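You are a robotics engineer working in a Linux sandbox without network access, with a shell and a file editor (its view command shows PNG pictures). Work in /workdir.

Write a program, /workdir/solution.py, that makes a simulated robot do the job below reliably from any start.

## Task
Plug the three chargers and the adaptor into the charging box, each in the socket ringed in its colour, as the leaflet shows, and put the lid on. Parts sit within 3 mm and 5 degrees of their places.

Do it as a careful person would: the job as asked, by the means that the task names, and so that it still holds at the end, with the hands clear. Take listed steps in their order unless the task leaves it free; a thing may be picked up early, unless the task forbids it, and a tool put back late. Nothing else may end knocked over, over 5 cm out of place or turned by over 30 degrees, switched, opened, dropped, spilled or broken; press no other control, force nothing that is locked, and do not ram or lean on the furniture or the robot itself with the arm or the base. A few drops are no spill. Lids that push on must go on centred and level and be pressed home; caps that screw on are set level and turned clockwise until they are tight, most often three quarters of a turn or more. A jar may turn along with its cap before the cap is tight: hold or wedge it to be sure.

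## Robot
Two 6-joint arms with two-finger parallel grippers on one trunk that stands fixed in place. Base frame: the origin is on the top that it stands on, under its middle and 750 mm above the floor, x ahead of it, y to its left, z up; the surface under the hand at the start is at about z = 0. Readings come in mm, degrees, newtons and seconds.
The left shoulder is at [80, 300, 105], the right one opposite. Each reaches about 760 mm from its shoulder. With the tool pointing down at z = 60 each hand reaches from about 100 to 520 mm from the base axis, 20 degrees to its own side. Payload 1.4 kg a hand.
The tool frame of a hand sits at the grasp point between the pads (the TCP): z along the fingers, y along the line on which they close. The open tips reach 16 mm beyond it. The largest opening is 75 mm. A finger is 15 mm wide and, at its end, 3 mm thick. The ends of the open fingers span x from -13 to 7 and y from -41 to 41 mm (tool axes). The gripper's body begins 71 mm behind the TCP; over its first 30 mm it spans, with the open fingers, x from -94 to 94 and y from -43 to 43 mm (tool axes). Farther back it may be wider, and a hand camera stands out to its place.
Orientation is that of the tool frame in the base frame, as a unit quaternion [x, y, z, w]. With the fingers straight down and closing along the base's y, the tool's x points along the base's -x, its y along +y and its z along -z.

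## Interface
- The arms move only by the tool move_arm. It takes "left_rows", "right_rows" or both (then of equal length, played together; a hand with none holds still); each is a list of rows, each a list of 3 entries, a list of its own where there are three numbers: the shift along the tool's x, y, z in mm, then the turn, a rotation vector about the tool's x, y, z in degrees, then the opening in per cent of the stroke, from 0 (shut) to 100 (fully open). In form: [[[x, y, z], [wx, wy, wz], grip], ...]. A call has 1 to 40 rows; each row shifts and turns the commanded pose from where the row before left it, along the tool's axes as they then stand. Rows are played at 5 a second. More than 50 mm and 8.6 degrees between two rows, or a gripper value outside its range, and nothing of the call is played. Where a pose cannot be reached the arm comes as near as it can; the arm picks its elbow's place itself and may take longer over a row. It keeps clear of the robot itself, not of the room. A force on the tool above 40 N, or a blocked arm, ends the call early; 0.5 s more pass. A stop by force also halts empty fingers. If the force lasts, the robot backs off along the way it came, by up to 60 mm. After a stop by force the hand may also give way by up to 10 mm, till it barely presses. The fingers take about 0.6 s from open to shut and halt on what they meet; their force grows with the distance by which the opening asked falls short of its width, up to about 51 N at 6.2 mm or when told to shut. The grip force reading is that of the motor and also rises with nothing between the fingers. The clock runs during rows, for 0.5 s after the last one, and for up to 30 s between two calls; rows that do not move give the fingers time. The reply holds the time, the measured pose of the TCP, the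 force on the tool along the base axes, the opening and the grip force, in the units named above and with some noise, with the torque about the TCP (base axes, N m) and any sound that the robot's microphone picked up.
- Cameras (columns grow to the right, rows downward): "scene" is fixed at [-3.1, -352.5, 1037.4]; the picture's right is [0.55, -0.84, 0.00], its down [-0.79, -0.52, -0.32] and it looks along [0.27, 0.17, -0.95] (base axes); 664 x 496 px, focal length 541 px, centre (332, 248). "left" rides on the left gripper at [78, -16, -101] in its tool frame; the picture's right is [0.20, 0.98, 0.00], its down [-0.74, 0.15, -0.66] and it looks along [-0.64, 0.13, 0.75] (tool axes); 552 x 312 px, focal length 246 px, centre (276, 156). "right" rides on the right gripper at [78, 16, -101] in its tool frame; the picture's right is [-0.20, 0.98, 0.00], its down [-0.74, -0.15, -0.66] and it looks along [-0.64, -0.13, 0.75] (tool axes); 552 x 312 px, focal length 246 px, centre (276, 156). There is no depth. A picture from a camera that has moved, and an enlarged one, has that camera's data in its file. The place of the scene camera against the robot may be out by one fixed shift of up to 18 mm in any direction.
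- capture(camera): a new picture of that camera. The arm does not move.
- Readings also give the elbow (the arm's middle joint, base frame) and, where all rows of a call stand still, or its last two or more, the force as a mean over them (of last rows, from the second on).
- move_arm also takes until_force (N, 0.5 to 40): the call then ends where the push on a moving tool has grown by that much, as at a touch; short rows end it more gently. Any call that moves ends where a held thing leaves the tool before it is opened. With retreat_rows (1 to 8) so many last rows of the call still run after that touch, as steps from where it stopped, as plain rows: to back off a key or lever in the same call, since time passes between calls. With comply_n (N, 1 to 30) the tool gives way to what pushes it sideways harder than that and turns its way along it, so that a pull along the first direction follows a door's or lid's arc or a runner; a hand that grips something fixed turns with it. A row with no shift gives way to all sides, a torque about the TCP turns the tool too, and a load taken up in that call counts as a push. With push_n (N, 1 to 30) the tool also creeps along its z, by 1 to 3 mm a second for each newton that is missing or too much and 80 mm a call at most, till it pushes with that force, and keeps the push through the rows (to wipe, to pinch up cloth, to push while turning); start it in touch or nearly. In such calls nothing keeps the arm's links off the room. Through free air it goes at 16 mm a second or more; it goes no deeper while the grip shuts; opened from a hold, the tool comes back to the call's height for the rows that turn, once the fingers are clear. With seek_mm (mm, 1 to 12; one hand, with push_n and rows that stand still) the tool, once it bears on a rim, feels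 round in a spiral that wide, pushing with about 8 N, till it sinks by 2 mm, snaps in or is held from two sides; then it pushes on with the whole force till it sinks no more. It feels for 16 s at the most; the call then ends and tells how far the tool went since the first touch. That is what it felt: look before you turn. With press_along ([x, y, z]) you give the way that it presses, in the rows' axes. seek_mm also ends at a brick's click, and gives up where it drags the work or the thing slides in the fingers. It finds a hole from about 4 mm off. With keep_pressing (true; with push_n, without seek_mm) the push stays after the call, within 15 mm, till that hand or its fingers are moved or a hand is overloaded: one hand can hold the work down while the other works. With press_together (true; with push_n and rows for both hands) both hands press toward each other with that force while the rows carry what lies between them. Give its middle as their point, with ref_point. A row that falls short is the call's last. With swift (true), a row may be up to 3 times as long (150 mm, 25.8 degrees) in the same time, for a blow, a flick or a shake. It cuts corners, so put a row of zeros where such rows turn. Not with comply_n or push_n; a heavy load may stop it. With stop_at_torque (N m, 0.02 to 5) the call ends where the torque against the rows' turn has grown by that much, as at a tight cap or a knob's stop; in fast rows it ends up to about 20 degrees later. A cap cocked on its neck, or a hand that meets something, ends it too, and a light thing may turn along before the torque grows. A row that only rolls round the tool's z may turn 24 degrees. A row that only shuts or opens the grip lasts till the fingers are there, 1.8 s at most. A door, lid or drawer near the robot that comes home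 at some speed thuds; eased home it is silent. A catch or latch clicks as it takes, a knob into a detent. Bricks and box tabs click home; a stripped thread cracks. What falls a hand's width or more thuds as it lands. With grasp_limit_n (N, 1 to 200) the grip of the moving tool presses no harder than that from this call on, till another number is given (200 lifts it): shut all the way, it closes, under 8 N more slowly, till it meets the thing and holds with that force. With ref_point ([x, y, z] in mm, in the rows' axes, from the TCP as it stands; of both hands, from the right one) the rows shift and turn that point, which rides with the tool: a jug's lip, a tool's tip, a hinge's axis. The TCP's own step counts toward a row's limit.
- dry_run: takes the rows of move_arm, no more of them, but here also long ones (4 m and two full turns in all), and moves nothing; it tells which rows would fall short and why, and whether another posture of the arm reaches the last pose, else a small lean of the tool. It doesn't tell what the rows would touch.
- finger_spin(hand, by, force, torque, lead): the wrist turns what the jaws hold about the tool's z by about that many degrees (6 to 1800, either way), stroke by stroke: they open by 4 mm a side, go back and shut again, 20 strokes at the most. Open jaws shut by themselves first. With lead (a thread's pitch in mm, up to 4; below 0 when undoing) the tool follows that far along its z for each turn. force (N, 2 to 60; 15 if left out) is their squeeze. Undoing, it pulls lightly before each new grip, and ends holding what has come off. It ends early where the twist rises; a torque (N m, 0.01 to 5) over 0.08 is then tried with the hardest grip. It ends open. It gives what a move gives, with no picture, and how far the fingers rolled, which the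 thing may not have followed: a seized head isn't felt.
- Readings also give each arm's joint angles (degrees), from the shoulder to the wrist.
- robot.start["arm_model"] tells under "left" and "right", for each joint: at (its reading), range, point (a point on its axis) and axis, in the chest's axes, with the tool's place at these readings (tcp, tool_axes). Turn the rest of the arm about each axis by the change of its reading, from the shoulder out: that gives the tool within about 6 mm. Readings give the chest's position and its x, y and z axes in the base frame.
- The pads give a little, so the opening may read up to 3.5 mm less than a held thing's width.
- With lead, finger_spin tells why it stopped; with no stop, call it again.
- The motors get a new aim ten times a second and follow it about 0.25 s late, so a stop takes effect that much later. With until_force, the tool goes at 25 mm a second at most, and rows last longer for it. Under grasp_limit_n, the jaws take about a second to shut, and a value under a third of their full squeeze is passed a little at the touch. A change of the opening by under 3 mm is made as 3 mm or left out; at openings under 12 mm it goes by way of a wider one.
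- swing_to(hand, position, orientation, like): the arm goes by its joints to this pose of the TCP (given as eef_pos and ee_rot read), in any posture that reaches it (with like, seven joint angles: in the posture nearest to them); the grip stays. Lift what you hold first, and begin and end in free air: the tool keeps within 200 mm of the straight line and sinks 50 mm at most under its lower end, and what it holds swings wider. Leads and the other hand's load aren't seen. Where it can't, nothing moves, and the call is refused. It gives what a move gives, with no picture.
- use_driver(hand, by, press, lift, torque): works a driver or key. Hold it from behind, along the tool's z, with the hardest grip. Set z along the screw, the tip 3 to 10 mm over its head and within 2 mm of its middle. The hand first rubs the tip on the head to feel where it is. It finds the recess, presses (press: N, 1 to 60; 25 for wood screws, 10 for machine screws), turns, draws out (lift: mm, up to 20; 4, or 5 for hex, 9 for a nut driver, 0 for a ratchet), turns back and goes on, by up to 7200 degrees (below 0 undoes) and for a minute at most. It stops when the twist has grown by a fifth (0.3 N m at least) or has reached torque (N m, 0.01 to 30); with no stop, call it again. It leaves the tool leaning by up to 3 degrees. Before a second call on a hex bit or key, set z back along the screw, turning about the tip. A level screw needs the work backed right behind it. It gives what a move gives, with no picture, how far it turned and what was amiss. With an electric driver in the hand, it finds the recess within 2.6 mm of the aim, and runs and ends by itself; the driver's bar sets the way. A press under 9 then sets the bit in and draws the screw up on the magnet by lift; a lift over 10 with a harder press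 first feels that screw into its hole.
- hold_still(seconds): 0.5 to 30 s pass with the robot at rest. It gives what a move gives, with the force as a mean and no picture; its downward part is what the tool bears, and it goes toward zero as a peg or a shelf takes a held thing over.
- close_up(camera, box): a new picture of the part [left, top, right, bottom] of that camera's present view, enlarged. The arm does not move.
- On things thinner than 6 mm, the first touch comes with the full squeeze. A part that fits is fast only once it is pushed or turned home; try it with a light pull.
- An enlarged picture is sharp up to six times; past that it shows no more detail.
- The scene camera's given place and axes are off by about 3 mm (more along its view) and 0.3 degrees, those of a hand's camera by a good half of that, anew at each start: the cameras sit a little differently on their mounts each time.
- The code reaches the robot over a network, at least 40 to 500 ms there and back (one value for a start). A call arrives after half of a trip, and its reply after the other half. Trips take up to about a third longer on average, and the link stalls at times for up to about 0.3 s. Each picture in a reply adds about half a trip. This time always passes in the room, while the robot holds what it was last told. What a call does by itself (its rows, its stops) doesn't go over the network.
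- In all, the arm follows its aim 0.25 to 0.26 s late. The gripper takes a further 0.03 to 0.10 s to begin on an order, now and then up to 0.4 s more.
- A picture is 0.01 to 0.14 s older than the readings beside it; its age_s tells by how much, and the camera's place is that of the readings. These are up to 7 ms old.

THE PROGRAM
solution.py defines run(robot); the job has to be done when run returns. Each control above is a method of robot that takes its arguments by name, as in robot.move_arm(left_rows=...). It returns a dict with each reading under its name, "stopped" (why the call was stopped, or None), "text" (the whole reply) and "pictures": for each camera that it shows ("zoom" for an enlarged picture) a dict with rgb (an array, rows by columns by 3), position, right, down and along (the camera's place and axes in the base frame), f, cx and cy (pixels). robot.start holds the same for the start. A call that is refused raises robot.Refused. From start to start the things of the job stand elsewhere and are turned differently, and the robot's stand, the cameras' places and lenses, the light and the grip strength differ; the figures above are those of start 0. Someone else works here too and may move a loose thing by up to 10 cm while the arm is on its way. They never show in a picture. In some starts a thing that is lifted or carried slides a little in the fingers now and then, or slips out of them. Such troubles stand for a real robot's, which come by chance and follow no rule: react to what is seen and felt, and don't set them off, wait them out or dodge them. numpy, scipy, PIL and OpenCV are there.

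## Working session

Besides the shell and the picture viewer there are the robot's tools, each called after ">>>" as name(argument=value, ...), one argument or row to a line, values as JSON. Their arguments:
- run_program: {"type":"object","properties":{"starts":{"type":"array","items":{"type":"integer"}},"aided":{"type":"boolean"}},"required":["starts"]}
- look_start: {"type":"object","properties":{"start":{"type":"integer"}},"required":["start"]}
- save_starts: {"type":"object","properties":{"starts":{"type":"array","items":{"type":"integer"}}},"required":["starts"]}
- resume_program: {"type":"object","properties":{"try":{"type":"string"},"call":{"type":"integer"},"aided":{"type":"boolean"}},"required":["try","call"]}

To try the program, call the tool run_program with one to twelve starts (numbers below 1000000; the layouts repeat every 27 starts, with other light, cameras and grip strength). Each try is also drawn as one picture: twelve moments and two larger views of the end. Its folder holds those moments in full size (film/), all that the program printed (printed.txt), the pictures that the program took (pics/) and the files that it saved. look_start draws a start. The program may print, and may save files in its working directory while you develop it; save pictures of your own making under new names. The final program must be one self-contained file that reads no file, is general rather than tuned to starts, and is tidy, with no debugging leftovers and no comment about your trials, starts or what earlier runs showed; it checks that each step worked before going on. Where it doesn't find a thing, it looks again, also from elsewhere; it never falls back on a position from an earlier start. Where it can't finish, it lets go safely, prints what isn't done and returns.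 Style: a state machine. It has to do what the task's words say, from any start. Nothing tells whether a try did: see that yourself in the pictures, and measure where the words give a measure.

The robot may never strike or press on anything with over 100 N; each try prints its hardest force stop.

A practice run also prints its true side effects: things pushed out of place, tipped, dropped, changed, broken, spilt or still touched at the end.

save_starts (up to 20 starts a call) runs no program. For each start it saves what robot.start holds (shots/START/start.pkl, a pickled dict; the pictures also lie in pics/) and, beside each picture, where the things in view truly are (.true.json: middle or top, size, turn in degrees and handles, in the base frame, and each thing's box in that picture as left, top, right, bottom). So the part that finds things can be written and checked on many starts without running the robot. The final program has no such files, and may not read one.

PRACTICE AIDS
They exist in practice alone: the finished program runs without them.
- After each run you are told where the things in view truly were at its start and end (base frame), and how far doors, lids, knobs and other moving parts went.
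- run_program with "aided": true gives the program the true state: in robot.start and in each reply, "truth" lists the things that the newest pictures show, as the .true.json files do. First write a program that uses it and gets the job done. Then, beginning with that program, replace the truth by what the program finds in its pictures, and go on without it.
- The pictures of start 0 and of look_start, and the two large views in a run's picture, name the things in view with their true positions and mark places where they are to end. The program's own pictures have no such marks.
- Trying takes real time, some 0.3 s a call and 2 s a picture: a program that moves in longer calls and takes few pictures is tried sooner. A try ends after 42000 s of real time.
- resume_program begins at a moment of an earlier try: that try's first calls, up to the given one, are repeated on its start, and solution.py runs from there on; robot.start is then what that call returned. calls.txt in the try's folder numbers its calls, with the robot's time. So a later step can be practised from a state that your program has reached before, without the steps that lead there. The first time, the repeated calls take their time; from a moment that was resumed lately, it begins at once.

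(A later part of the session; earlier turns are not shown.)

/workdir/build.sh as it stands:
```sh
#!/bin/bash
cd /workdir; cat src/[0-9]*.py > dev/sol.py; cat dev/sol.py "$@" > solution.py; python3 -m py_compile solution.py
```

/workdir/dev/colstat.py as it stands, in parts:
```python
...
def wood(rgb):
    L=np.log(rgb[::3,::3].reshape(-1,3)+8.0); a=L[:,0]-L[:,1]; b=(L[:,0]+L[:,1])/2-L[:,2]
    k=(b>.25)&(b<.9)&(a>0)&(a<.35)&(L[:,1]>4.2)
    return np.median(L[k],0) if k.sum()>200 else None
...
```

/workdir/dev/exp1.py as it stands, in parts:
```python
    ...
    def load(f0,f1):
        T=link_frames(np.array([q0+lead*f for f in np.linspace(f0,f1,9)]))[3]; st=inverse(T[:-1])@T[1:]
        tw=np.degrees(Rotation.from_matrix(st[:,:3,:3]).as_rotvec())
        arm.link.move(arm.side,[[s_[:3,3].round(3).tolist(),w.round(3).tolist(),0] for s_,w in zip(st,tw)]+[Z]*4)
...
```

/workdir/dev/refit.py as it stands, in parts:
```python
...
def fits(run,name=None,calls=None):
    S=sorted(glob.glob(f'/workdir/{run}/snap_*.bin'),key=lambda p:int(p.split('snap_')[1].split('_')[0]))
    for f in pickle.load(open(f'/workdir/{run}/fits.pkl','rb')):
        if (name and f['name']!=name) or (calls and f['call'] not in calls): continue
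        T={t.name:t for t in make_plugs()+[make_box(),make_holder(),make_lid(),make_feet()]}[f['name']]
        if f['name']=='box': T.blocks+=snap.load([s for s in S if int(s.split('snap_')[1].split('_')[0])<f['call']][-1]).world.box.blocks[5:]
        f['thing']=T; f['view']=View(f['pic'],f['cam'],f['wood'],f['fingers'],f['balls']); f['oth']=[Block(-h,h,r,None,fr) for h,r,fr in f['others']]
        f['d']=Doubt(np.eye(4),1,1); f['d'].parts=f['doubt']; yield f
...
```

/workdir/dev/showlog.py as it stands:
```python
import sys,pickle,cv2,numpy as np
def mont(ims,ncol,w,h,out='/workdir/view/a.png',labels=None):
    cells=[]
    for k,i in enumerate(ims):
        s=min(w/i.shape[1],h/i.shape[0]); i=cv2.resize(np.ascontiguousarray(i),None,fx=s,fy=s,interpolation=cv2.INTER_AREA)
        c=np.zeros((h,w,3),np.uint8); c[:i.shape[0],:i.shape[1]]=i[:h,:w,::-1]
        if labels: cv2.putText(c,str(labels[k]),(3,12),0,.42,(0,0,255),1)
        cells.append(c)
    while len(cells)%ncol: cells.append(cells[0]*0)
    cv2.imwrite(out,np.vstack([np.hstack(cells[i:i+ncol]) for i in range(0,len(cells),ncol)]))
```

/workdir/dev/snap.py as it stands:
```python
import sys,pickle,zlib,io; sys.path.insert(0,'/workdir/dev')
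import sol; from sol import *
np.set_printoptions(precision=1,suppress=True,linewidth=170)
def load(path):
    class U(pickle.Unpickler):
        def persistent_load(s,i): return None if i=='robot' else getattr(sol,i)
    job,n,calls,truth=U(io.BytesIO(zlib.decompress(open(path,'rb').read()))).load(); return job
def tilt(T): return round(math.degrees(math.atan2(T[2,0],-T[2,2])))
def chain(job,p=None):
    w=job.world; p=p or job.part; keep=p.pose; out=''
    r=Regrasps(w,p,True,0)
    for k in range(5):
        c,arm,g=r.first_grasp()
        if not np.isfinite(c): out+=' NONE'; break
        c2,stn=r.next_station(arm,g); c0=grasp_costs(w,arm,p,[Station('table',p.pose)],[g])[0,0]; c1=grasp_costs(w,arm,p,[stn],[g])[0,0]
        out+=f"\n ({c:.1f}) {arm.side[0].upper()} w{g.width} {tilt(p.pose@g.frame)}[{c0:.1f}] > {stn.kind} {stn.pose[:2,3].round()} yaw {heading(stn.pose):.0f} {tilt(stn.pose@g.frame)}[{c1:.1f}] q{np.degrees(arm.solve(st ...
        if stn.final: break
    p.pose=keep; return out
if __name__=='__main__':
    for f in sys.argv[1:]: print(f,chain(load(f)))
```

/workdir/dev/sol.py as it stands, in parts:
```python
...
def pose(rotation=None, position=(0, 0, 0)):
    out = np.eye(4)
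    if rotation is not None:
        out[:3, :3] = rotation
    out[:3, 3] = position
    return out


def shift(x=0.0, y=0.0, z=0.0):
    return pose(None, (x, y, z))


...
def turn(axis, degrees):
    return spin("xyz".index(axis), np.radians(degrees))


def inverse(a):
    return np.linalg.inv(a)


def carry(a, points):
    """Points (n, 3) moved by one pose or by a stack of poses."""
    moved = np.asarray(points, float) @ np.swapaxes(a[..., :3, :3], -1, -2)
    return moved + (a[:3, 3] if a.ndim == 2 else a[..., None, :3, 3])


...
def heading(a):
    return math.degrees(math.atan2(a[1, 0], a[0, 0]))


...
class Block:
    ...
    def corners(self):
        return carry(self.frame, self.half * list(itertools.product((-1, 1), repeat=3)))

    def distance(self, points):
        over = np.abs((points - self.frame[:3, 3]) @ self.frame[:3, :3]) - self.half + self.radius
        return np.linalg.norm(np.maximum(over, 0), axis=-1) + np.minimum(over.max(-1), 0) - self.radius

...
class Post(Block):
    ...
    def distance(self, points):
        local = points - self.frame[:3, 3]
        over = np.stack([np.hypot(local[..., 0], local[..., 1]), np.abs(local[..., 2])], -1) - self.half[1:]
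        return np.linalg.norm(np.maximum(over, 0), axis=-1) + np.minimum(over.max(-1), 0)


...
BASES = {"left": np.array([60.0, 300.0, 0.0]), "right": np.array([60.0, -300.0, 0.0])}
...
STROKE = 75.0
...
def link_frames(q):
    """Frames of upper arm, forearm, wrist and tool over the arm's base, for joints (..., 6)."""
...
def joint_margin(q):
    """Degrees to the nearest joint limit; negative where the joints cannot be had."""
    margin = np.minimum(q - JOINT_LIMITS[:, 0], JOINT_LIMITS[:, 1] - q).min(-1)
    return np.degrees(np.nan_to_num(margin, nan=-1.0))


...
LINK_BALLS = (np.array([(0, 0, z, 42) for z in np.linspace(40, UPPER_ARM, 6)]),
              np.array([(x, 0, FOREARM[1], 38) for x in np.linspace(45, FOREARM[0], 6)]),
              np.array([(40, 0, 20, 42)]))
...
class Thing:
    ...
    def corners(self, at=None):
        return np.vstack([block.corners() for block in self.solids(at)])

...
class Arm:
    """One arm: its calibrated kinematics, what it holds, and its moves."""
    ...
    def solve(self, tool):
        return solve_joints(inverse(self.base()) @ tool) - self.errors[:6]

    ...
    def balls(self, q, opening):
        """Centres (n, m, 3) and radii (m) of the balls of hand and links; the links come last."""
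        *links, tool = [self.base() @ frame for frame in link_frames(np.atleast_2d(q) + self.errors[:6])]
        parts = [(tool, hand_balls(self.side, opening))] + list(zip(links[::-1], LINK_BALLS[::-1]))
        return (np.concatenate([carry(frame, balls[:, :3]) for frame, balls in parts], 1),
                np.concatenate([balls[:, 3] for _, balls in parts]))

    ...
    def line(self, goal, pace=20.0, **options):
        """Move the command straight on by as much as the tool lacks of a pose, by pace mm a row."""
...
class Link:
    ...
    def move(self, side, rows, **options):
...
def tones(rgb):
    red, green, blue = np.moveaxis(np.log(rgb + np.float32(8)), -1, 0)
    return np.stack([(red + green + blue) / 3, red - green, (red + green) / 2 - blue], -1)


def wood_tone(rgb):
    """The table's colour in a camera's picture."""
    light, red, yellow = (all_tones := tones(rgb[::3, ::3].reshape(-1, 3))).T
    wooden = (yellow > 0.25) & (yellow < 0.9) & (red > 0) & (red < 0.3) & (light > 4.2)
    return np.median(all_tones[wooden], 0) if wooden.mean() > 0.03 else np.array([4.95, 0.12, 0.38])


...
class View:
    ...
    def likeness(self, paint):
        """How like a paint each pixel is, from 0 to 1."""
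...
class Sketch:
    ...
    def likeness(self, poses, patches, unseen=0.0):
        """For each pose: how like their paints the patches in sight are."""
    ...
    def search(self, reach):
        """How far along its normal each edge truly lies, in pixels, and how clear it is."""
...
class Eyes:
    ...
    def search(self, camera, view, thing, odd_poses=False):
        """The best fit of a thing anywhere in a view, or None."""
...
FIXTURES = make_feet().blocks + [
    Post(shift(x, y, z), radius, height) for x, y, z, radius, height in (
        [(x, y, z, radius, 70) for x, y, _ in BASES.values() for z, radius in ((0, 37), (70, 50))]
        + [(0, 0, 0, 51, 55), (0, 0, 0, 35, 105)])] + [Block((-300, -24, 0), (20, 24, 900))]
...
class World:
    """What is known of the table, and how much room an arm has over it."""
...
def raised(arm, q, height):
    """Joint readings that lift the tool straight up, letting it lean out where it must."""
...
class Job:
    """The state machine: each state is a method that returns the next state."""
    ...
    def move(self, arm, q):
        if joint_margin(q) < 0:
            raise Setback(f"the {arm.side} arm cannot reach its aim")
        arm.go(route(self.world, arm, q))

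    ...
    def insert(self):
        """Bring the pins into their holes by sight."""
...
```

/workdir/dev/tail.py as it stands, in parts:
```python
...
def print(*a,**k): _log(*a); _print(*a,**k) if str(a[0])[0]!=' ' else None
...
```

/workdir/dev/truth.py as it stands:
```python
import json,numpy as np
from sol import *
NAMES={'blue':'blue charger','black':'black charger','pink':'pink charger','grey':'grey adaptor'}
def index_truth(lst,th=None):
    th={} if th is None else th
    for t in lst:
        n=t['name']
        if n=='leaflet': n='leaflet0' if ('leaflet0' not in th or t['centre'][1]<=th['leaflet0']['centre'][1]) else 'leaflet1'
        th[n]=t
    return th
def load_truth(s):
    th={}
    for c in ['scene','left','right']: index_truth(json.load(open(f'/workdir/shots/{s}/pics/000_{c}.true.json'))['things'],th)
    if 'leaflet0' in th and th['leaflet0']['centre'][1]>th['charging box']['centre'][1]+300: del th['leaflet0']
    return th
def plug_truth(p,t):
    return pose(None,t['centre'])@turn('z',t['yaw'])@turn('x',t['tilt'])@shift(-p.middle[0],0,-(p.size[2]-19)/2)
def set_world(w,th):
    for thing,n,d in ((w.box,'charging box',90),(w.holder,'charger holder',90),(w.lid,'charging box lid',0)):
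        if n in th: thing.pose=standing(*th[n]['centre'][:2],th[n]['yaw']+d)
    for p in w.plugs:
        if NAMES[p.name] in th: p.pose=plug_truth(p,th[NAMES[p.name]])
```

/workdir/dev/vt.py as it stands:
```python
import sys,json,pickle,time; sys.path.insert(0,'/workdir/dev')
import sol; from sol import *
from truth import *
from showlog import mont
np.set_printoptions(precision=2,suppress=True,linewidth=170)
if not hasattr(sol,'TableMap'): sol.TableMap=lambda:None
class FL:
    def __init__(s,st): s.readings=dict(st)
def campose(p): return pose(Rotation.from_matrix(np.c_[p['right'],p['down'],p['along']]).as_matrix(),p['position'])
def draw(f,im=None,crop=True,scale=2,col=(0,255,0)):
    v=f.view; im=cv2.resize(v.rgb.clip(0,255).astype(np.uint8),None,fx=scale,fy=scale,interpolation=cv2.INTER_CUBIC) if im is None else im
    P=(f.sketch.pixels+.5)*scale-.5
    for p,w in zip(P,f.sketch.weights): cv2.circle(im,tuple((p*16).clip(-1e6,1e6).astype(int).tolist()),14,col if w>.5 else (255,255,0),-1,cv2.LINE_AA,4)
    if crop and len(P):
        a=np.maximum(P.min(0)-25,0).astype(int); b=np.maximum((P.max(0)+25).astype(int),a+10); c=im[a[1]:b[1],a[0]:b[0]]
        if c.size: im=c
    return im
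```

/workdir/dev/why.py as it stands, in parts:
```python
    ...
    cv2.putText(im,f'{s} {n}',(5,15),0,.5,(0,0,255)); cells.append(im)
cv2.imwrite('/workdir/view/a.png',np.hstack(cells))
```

>>> resume_program(
  try="027_start2",
  call=248,
  aided=true,
)

```text
start 2: the program ran to its end; ended at 508 s after 10 calls; force stops 0; side effects: cb black is still touched; picture: runs/029_start2/film.png
truly, at the start (base frame, mm): blue charger middle [277.0, -638.0, 13.0], turned 63.0 degrees; black charger middle [156.0, -498.0, 17.0], turned -98.0 degrees; pink charger middle [1.0, -572.0, 14.0], turned -163.0 degrees; grey adaptor middle [354.0, -307.0, 20.0], turned -57.0 degrees; charging box lid middle [257.0, -83.0, 18.0], turned -7.0 degrees; leaflet middle [510.0, 290.0, 133.0], turned -90.0 degrees; leaflet middle [544.0, -280.0, 133.0], turned -90.0 degrees; charging box middle [220.0, -320.0, 41.0], turned -90.0 degrees; camera body middle [287.0, 134.0, 18.0], turned -78.0 degrees; camera bracket middle [306.0, 488.0, 9.0], turned -96.0 degrees; battery cover middle [300.0, 50.0, 8.0], turned -105.0 degrees; steel thumb nut middle [175.0, 150.0, 8.0], turned 90.0 degrees; charging box cord middle [493.0, -548.0, 21.0]; charger holder middle [264.0, -553.0, 14.0], turned -90.0 degrees; camera battery middle [180.0, 60.0, 14.0], turned -15.0 degrees
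truly, at the end (base frame, mm): blue charger middle [217.0, -231.0, 42.0], turned 91.0 degrees; black charger middle [65.0, -483.0, 17.0], turned -101.0 degrees; pink charger middle [1.0, -572.0, 14.0], turned -163.0 degrees; grey adaptor middle [354.0, -307.0, 20.0], turned -57.0 degrees; charging box lid middle [257.0, -83.0, 18.0], turned -7.0 degrees; wrist cuff middle [185.0, 440.0, 44.0], turned -82.0 degrees; marker block middle [190.0, 535.0, 16.0], turned -100.0 degrees; camera bracket middle [306.0, 488.0, 9.0], turned -96.0 degrees; charger holder middle [264.0, -553.0, 14.0], turned -90.0 degrees; charging box middle [218.0, -320.0, 41.0], turned -89.0 degrees; steel thumb nut middle [175.0, 150.0, 8.0], turned 90.0 degrees; leaflet middle [510.0, 290.0, 133.0], turned -90.0 degrees; camera body middle [287.0, 134.0, 18.0], turned -78.0 degrees; camera battery middle [180.0, 60.0, 14.0], turned -15.0 degrees; charging box cord middle [493.0, -547.0, 21.0]; battery cover middle [300.0, 50.0, 8.0], turned -105.0 degrees
down right hand would fall short: row 1, 2 (row 1: the arm would meet the robot's body; short by 10.0 mm and 0.0 degrees; no clear posture reaches the last pose from here; it does with the tool turned by [12.0, -1.0, 9.0] degrees about the base axes)
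up every row is in reach
roll right hand would fall short: row 1, 2 (row 1: the arm would meet the robot's body; short by 0.0 mm and 8.0 degrees; no clear posture reaches the last pose from here; it does with the tool turned by [11.0, -5.0, 9.0] degrees about the base axes)
in right hand would fall short: row 1, 2 (row 1: the arm would meet the robot's body; short by 20.0 mm and 0.0 degrees; no clear posture reaches the last pose from here)
inup every row is in reach
out every row is in reach
[77.8, -454.9, 56.5] [0.0, 1.5, -0.1] None ["right joints allow a turn about the tool's z of: [40.0, -80.0]"]
[78.6, -459.3, 56.2] [0.6, 1.7, -0.5] None ["right joints allow a turn about the tool's z of: [40.0, -180.0]"]
[78.6, -464.0, 56.1] [0.1, 1.1, 0.9] None ["right joints allow a turn about the tool's z of: [50.0, -190.0]"]
[79.1, -473.5, 56.0] [0.6, 1.0, -0.1] None ["right joints allow a turn about the tool's z of: [60.0, -190.0]"]
Not done: the black part, the pink part, the grey part, the lid part.
```

```bash
cd /workdir
cat > /tmp/map.py <<'EOF'

def run(robot):
    import pickle
    job=Job(robot); w=job.world; rng=np.random.default_rng(1); out=[]
    for arm in job.arms.values(): job.move(arm,arm.home)
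    for side,count in (('right',900),('left',300)):
        arm=job.arms[side]; n=0; s=1 if side=='left' else -1
        while n<count:
            x,y=rng.uniform(-40,260),s*rng.uniform(-120,560)
            T=shift(x,y,rng.uniform(16,60))@turn('z',rng.uniform(0,360))@turn('y',180+rng.choice([rng.uniform(-20,20),rng.uniform(-55,50)]))
            q=arm.solve(T)
            if joint_margin(q)<2: continue
            room,h=w.room(arm,q,STROKE)
            if room[0]<-6 or h[0]<0 or (room[0]>=40 and rng.random()<0.7): continue
            path=np.vstack([np.linspace(arm.aimed,np.r_[q[0],arm.aimed[1:4],q[4:]],6),np.array(raised(arm,q,190))[::-1][::3],q])
            tools=link_frames(path)[3]; steps=inverse(tools[:-1])@tools[1:]
            rows=[[st[:3,3].round(3).tolist(),np.degrees(Rotation.from_matrix(st[:3,:3]).as_rotvec()).round(3).tolist(),100] for st in steps]
            try: txt=robot.dry_run(**{side+'_rows':rows})['text']
            except robot.Refused as e: txt='REFUSED '+str(e)
            out.append((side,q,T,len(rows),txt)); n+=1
    pickle.dump(out,open('map.pkl','wb'))
EOF
./build.sh /tmp/map.py
```

```text
(no output)
```

>>> run_program(
  starts=[2],
  aided=true,
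)

```text
start 2: the program ran to its end; ended at 596 s after 1202 calls; force stops 0; side effects: none; picture: runs/030_start2/film.png
truly, at the start (base frame, mm): blue charger middle [277.0, -638.0, 13.0], turned 63.0 degrees; black charger middle [156.0, -498.0, 17.0], turned -98.0 degrees; pink charger middle [1.0, -572.0, 14.0], turned -163.0 degrees; grey adaptor middle [354.0, -307.0, 20.0], turned -57.0 degrees; charging box lid middle [257.0, -83.0, 18.0], turned -7.0 degrees; leaflet middle [510.0, 290.0, 133.0], turned -90.0 degrees; leaflet middle [544.0, -280.0, 133.0], turned -90.0 degrees; charging box middle [220.0, -320.0, 41.0], turned -90.0 degrees; camera body middle [287.0, 134.0, 18.0], turned -78.0 degrees; camera bracket middle [306.0, 488.0, 9.0], turned -96.0 degrees; battery cover middle [300.0, 50.0, 8.0], turned -105.0 degrees; steel thumb nut middle [175.0, 150.0, 8.0], turned 90.0 degrees; charging box cord middle [493.0, -548.0, 21.0]; charger holder middle [264.0, -553.0, 14.0], turned -90.0 degrees; camera battery middle [180.0, 60.0, 14.0], turned -15.0 degrees
truly, at the end (base frame, mm): blue charger middle [277.0, -638.0, 13.0], turned 63.0 degrees; black charger middle [156.0, -498.0, 17.0], turned -98.0 degrees; pink charger middle [1.0, -572.0, 14.0], turned -163.0 degrees; grey adaptor middle [354.0, -307.0, 20.0], turned -57.0 degrees; charging box lid middle [257.0, -83.0, 18.0], turned -7.0 degrees; charging box middle [220.0, -320.0, 41.0], turned -90.0 degrees; camera bracket middle [306.0, 488.0, 9.0], turned -96.0 degrees; charger holder middle [264.0, -553.0, 14.0], turned -90.0 degrees; leaflet middle [544.0, -280.0, 133.0], turned -90.0 degrees; steel thumb nut middle [175.0, 150.0, 8.0], turned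 90.0 degrees; charging box cord middle [493.0, -548.0, 21.0]; leaflet middle [510.0, 290.0, 133.0], turned -90.0 degrees; camera body middle [287.0, 134.0, 18.0], turned -78.0 degrees; camera battery middle [180.0, 60.0, 14.0], turned -15.0 degrees; battery cover middle [300.0, 50.0, 8.0], turned -105.0 degrees
```

```bash
cd /workdir && ./build.sh dev/tail.py; cat > /tmp/b.py <<'EOF'
import sys,re,collections; sys.path.insert(0,'/workdir/dev')
from vt import *
np.set_printoptions(precision=0,suppress=True,linewidth=170)
D=pickle.load(open('/workdir/runs/030_start2/map.pkl','rb'))
print(collections.Counter(re.sub(r'[-\d.]+(, )?','',d[4])[:150] for d in D).most_common(8))
bad=np.array([('fall short' in d[4]) and bool(re.search(r'\b%d \('%d[3],d[4])) for d in D]); print(bad.sum(),sum('fall short' in d[4] for d in D))
im=np.full((800,1400,3),255,np.uint8)
def px(x,y): return int(700-y*1.1),int(650-x*2)
for b in FIXTURES:
    c=b.corners(); cv2.rectangle(im,px(*c.min(0)[:2]),px(*c.max(0)[:2]),(0,0,0),1)
for d,b in zip(D,bad):
    T=d[2]; p=px(*T[:2,3]); col=(0,0,255) if b else (0,160,0) if 'fall' not in d[4] else (255,120,0)
    cv2.circle(im,p,4 if b else 2,col,-1)
    if b: cv2.line(im,p,px(*carry(T,(30,0,0))[:2]),col,1)
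cv2.imwrite('/workdir/view/a.png',im)
pickle.dump((D,bad),open('/tmp/map2.pkl','wb'))
EOF
python3 /tmp/b.py
```

```text
[('every row is in reach', 814), ("right hand would fall short: row  (row : the arm would meet the robot's body; short by  mm and  degrees; no clear posture reaches the last pose from h", 241), ("left hand would fall short: row  (row : the arm would meet the robot's body; short by  mm and  degrees; no clear posture reaches the last pose from he", 76), ("right hand would fall short: row  (row : the arm would meet the robot's body; short by  mm and  degrees; another posture of the arm reaches the last p", 46), ("left hand would fall short: row  (row : the arm would meet the robot's body; short by  mm and  degrees; another posture of the arm reaches the last po", 16), ('right hand would fall short: row  (row : joint  at its end ( is at the shoulder); short by  mm and  degrees; no clear posture reaches the last pose fr', 3), ('left hand would fall short: row  (row : joint  at its end ( is at the shoulder); short by  mm and  degrees; no clear posture reaches the last pose fro', 2), ("right hand would fall short: row  (row : the arm can't take that pose from this posture; short by  mm and  degrees; no clear posture reaches the last ", 1)]
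356 386
```

View /workdir/view/a.png

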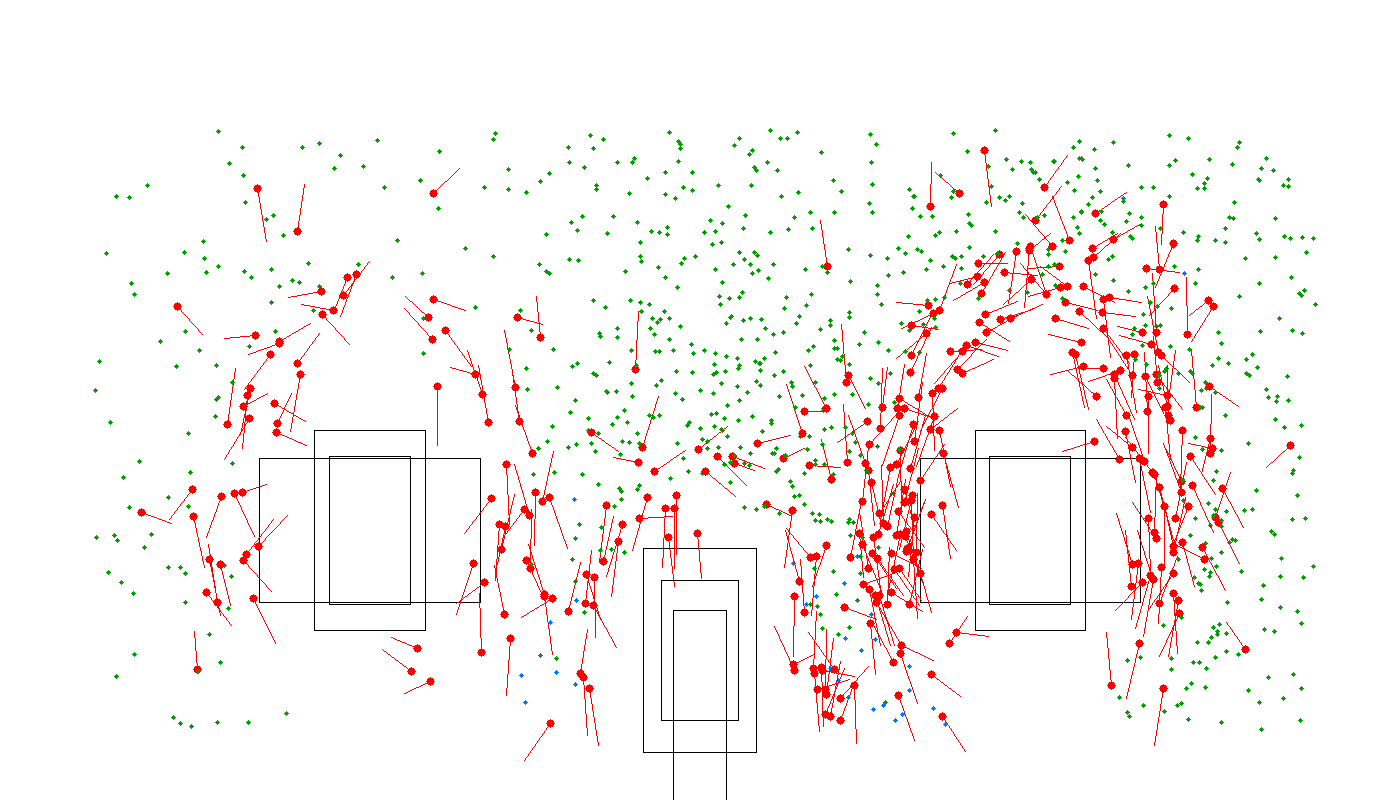

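```bash
cd /workdir && cat > /tmp/c.py <<'EOF'
import sys,re,collections; sys.path.insert(0,'/workdir/dev')
from vt import *
np.set_printoptions(precision=0,suppress=True,linewidth=170)
D,bad=pickle.load(open('/tmp/map2.pkl','rb'))
st=pickle.load(open('/workdir/shots/2/start.pkl','rb')); link=FL(st); arms={a:Arm(link,a) for a in BASES}; w=World(arms)
F=[];B=[];E=[]
for d,b in zip(D,bad):
    if 'fall' in d[4] and (not b or 'body' not in d[4]): continue
    a=arms[d[0]]; q=d[1]; P,R=a.balls(q,STROKE); P=P[0]
    up=len(LINK_BALLS[0]); nh=len(R)-sum(map(len,LINK_BALLS))
    H,HR=P[:nh],R[:nh]
    g=lambda bl,P,R:min((b.distance(P)-R).min() for b in bl)
    own=(np.linalg.norm(H[:,None]-P[-up:],axis=-1)-HR[:,None]-R[-up:]).min()
    F.append([g(FIXTURES[:2],H,HR),g(FIXTURES[2:6:2],H,HR),g(FIXTURES[3:6:2],H,HR),g(FIXTURES[6:7],P[:-up],R[:-up]),g(FIXTURES[7:],P[:-up],R[:-up]),own,P[nh-1,2]-R[nh-1],(H[:,2]-HR).min()]); B.append(b); E.append(d)
F=np.array(F);B=np.array(B); names='plate post shoulder polefoot pole upper lensz low'.split()
th=np.array([25,20,20,20,20,10,-99,-99.])
def cost(t):
    p=(F<t).any(1); return 1.5*(B&~p).sum()+(p&~B).sum()
for it in range(4):
    for k in range(6):
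        c=[]
        for v in range(-10,70):
            t=th.copy(); t[k]=v; c.append(cost(t))
        c=np.array(c); th[k]=np.median(np.arange(-10,70)[c==c.min()])
p=(F<th).any(1); print(dict(zip(names,th)),'missed',(B&~p).sum(),'false',(p&~B).sum(),'of',B.sum(),len(B))
for i in np.flatnonzero(B&~p)[:25]: print('miss',E[i][0][0],F[i],np.degrees(E[i][1]),E[i][2][:3,3],re.search(r'row [\d, ]+',E[i][4])[0],E[i][3])
for k in range(6): print(names[k],'lowest ok',np.sort(F[~B,k])[:8])
EOF
python3 /tmp/c.py
```

```text
{'plate': np.float64(30.0), 'post': np.float64(43.0), 'shoulder': np.float64(5.0), 'polefoot': np.float64(5.0), 'pole': np.float64(-5.0), 'upper': np.float64(-0.5), 'lensz': np.float64(-99.0), 'low': np.float64(-99.0)} missed 46 false 80 of 349 1163
miss r [ 31.  55.  43.  42.  56.  70. 128.   3.] [ 91. -22.  59.  51. -12. -98.] [ 134. -133.   21.] row 10, 11  11
miss r [128. 174. 160.   8.  11. 190. 135.  19.] [78. 17. 16. 57.  5. 82.] [71. 32. 36.] row 10  10
miss r [ 64.  48.  25. 206. 209.  39.  88.  34.] [  3. -32.  54.  66.  28. -86.] [ 193. -253.   52.] row 10  10
miss r [ 57.  60.  45.  26.  -3. 193. 113.   5.] [ 91.  38. -12.  65.   0.  45.] [22. 97. 22.] row 6, 7, 8, 9, 10, 11  11
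miss r [137. 182. 168.  16.  -5. 184. 103.  13.] [ 85.  14.  19.  56. -11.  85.] [77. 21. 31.] row 6, 7, 8, 9, 10  10
miss r [82. 78. 54. 40.  8. 59. 96. 19.] [112. -20.  50.  43.  -8.  27.] [ -10. -112.   37.] row 5, 6, 7, 8, 9, 10  10
miss r [ 97.  67.  38.  22.  -2.  41. 100.  20.] [113. -17.  48.  43.  -4.  13.] [ -20. -107.   38.] row 5, 9, 10  10
miss r [ 61. 126.  92.  11.   7.  72. 134.   2.] [130.  12.  33.  61. -11. -35.] [ -22. -115.   20.] row 5, 6, 7, 8, 9, 10, 11  11
miss r [ 34.  64.  51. 345. 298.  44. 169.  37.] [-82.  -7.  44.  68. -12. -39.] [  18. -436.   55.] row 9, 10  10
miss r [ 39.  46.  34. 280. 143.  67.  43.  28.] [-94. -45.  68.  28. -23.  26.] [   0. -496.   44.] row 10  10
miss r [ 37.  72.  59.  62.  78.  54. 176.  30.] [52. 10. 41. 72. 27. 35.] [  58. -145.   55.] row 9, 10  10
miss r [ 77. 118.  97.   9.  10.  97. 121.  41.] [108. -15.  41.  57.  15. -65.] [  -9. -103.   59.] row 5, 6, 7, 8, 9, 10  10
miss r [ 34.  65.  53.  24.  40.  65. 133.   2.] [ 101.  -20.   61.   43.  -17. -110.] [108. -93.  20.] row 10, 11  11
miss r [ 49.  45.  25. 309. 225.  33. 151.  40.] [-29. -26.  50.  67.  -1. -46.] [ 147. -388.   57.] row 9, 10  10
miss r [ 43.  83.  65.  30.  18.  65. 159.  38.] [113. -11.  43.  64.  -7. -48.] [  46. -137.   56.] row 5, 9, 10  10
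miss r [ 59. 117.  94.  13.  23.  86. 126.   9.] [126.  -2.  41.  55.  -4. -50.] [ -20. -114.   26.] row 5, 6, 7, 8, 9, 10  10
miss r [ 38.  70.  44.  26.  20.  17. 168.  38.] [87. -3. 40. 71.  4. 11.] [  48. -174.   56.] row 9, 10  10
miss r [ 72. 121.  83.  17.   4.  64. 131.   4.] [130.  10.  33.  60.  -7. -31.] [ -33. -119.   22.] row 5, 6, 7, 8, 9, 10, 11  11
miss r [ 31.  59.  36.  77.  79.  48. 108.  34.] [ 83. -30.  52.  62. -18.  70.] [  90. -153.   52.] row 10  10
miss r [ 91.  50.  20. 269. 234.  30. 155.  43.] [  -5.  -29.   52.   67.   -2. -115.] [ 218. -359.   60.] row 9, 10  10
miss r [ 36.  54.  31. 338. 229.  37. 161.  40.] [-79. -22.  50.  67.  -8. -60.] [  25. -435.   58.] row 9, 10  10
miss r [ 77. 120. 104.  17.  17. 176. 113.  25.] [ 87.  27.  -1.  66. -12.  99.] [72. 85. 42.] row 5, 6, 7, 8, 9, 10  10
miss r [ 89.  53.  18.  10.  -3.  17. 102.   6.] [117. -11.  47.  46.   1.  -6.] [ -24. -128.   23.] row 5, 8, 9, 10, 11  11
miss r [ 40.  75.  65.  51.  56.  63. 168.  38.] [72. -5. 41. 68. 10. 36.] [  53. -148.   56.] row 9, 10  10
miss r [137. 181. 166.  11.  -2. 186. 118.  21.] [84. 14. 18. 58. -7. 85.] [71. 23. 38.] row 6, 7, 8, 9, 10  10
plate lowest ok [ 8. 12. 14. 15. 15. 16. 18. 18.]
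post lowest ok [28. 29. 30. 30. 36. 36. 38. 39.]
shoulder lowest ok [-4.  2.  3.  5.  7.  8.  8.  9.]
polefoot lowest ok [-3. -2. -2.  1.  2.  4.  4.  5.]
pole lowest ok [-6. -5. -5. -5. -5. -5. -4. -4.]
upper lowest ok [-3. -2. -1.  1.  1.  2.  2.  3.]
```

```bash
cd /workdir && cat > /tmp/d.py <<'EOF'
import sys; sys.path.insert(0,'/workdir/dev')
from snap import *
j=load('/workdir/runs/027_start2/snap_350_set_down.bin'); w=j.world; p=j.part
print('station',j.station.pose[:3,3],heading(j.station.pose),'holder',w.holder.pose[:3,3],heading(w.holder.pose),'side',w.table.side)
j.arm.held=None; p.pose=j.station.pose; print(chain(j))
j=load('/workdir/runs/027_start2/snap_363_take.bin'); w=j.world; p=j.part
print('pose',p.pose[:3,3],heading(p.pose),p.pose[2,:3].round(2),len(j.shunned_grasps)); print(chain(j))
for side,fr in j.shunned_grasps: print(side,tilt(p.pose@fr),fr[:3,:3].round(2).tolist())
EOF
python3 /tmp/d.py
```

```text
station [ 221. -660.   17.] -90.00000000000001 holder [ 260.  -559.5    1.4] -0.5700800044878176 side -900.0

 (7.2) R w40 36[1.7] > holder [ 290. -559.] yaw -1 -55[2.1] q[-29.   0.  43.  16. -46.  42.]
 (3.4) R w40 -11[1.5] > socket [ 223. -284.] yaw 90 -10[1.8] q[  6. -20.  44.  61.  -1.   2.]
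pose [ 219.2 -657.6   18.5] -89.33758743150213 [-0.  1.  0.] 7

 (7.1) R w40 36[1.6] > holder [ 290. -559.] yaw -1 -55[2.1] q[-29.   0.  43.  16. -46.  42.]
 (3.4) R w40 -11[1.5] > socket [ 223. -284.] yaw 90 -10[1.8] q[  6. -20.  44.  61.  -1.   2.]
right 4 [[0.0, 1.0, -0.0], [0.07, 0.0, -1.0], [-1.0, 0.0, -0.07]]
right 36 [[0.0, 1.0, -0.0], [0.59, 0.0, -0.81], [-0.81, 0.0, -0.59]]
right 36 [[0.0, 1.0, -0.0], [0.59, 0.0, -0.81], [-0.81, 0.0, -0.59]]
right 36 [[0.0, 1.0, -0.0], [0.59, 0.0, -0.81], [-0.81, 0.0, -0.59]]
right -8 [[0.0, 1.0, 0.0], [-0.14, 0.0, -0.99], [-0.99, 0.0, 0.14]]
right 16 [[0.0, 1.0, -0.0], [0.28, 0.0, -0.96], [-0.96, 0.0, -0.28]]
right -16 [[0.0, -1.0, -0.0], [-0.28, -0.0, -0.96], [0.96, -0.0, -0.28]]
```

```bash
cd /workdir && cat > /tmp/e.py <<'EOF'
import sys; sys.path.insert(0,'/workdir/dev')
from refit import *
f=next(fits('runs/027_start2','black',[240])); v=f['view']; print(f['wood'].round(2).tolist(),v.wood.round(2).tolist(),np.median(tones(v.rgb).reshape(-1,3),0).round(2).tolist())
cv2.imwrite('/workdir/view/a.png',np.hstack([v.rgb[:,:,::-1],np.dstack([v.likeness(p)*255 for p in ('wood','brown','black')])]).astype(np.uint8))
for run in ('runs/027_start2','runs/027_start0','runs/027_start4','runs/027_start5','runs/026_start3'):
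    T={}
    for f in fits(run):
        T.setdefault(tuple(f['wood'].round(2).tolist())+(len(f['fingers']),),[]).append(wood_tone(f['pic']['rgb']))
    for k,t in T.items(): print(run,k,np.percentile(t,[10,50,90],axis=0).T.round(2).tolist())
EOF
python3 /tmp/e.py
```

```text
[4.929999828338623, 0.12999999523162842, 0.4300000071525574] [4.880000114440918, 0.12999999523162842, 0.4300000071525574] [4.820000171661377, 0.11999999731779099, 0.3400000035762787]
runs/027_start2 (5.170000076293945, 0.1599999964237213, 0.44999998807907104, 0) [[4.92, 5.06, 5.13], [0.15, 0.16, 0.17], [0.45, 0.47, 0.49]]
runs/027_start2 (4.929999828338623, 0.12999999523162842, 0.4300000071525574, 5) [[4.73, 4.83, 4.98], [0.1, 0.13, 0.14], [0.33, 0.42, 0.45]]
runs/027_start2 (4.909999847412109, 0.11999999731779099, 0.4099999964237213, 5) [[4.91, 5.04, 5.2], [0.11, 0.11, 0.11], [0.38, 0.39, 0.4]]
runs/027_start0 (4.989999771118164, 0.18000000715255737, 0.4099999964237213, 0) [[4.83, 4.93, 5.02], [0.17, 0.18, 0.19], [0.37, 0.43, 0.47]]
runs/027_start0 (4.889999866485596, 0.07000000029802322, 0.3199999928474426, 5) [[4.63, 4.78, 5.03], [0.07, 0.07, 0.09], [0.28, 0.29, 0.33]]
runs/027_start0 (5.03000020980835, 0.09000000357627869, 0.3400000035762787, 5) [[4.93, 5.08, 5.18], [0.07, 0.08, 0.08], [0.29, 0.32, 0.33]]
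runs/027_start4 (5.090000152587891, 0.07999999821186066, 0.38999998569488525, 0) [[5.0, 5.09, 5.18], [0.08, 0.09, 0.09], [0.36, 0.39, 0.42]]
runs/027_start4 (4.880000114440918, 0.10000000149011612, 0.4099999964237213, 5) [[4.71, 4.95, 5.1], [0.06, 0.09, 0.11], [0.28, 0.37, 0.41]]
runs/027_start4 (5.019999980926514, 0.019999999552965164, 0.33000001311302185, 5) [[4.7, 4.86, 5.03], [0.02, 0.02, 0.03], [0.32, 0.34, 0.35]]
runs/027_start5 (5.059999942779541, 0.10999999940395355, 0.3499999940395355, 0) [[4.88, 5.02, 5.19], [0.1, 0.11, 0.13], [0.29, 0.35, 0.4]]
runs/027_start5 (5.119999885559082, 0.11999999731779099, 0.3700000047683716, 5) [[4.79, 4.91, 5.18], [0.1, 0.12, 0.13], [0.28, 0.34, 0.37]]
runs/027_start5 (4.929999828338623, 0.12999999523162842, 0.38999998569488525, 5) [[4.56, 4.87, 5.16], [0.12, 0.13, 0.13], [0.35, 0.36, 0.38]]
runs/026_start3 (4.949999809265137, 0.09000000357627869, 0.3400000035762787, 0) [[4.87, 4.94, 5.08], [0.08, 0.09, 0.1], [0.28, 0.34, 0.36]]
runs/026_start3 (5.039999961853027, 0.12999999523162842, 0.4000000059604645, 5) [[4.79, 4.96, 5.07], [0.09, 0.13, 0.14], [0.27, 0.38, 0.4]]
runs/026_start3 (4.900000095367432, 0.10000000149011612, 0.3499999940395355, 5) [[4.68, 4.85, 5.04], [0.1, 0.1, 0.12], [0.31, 0.34, 0.37]]
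```

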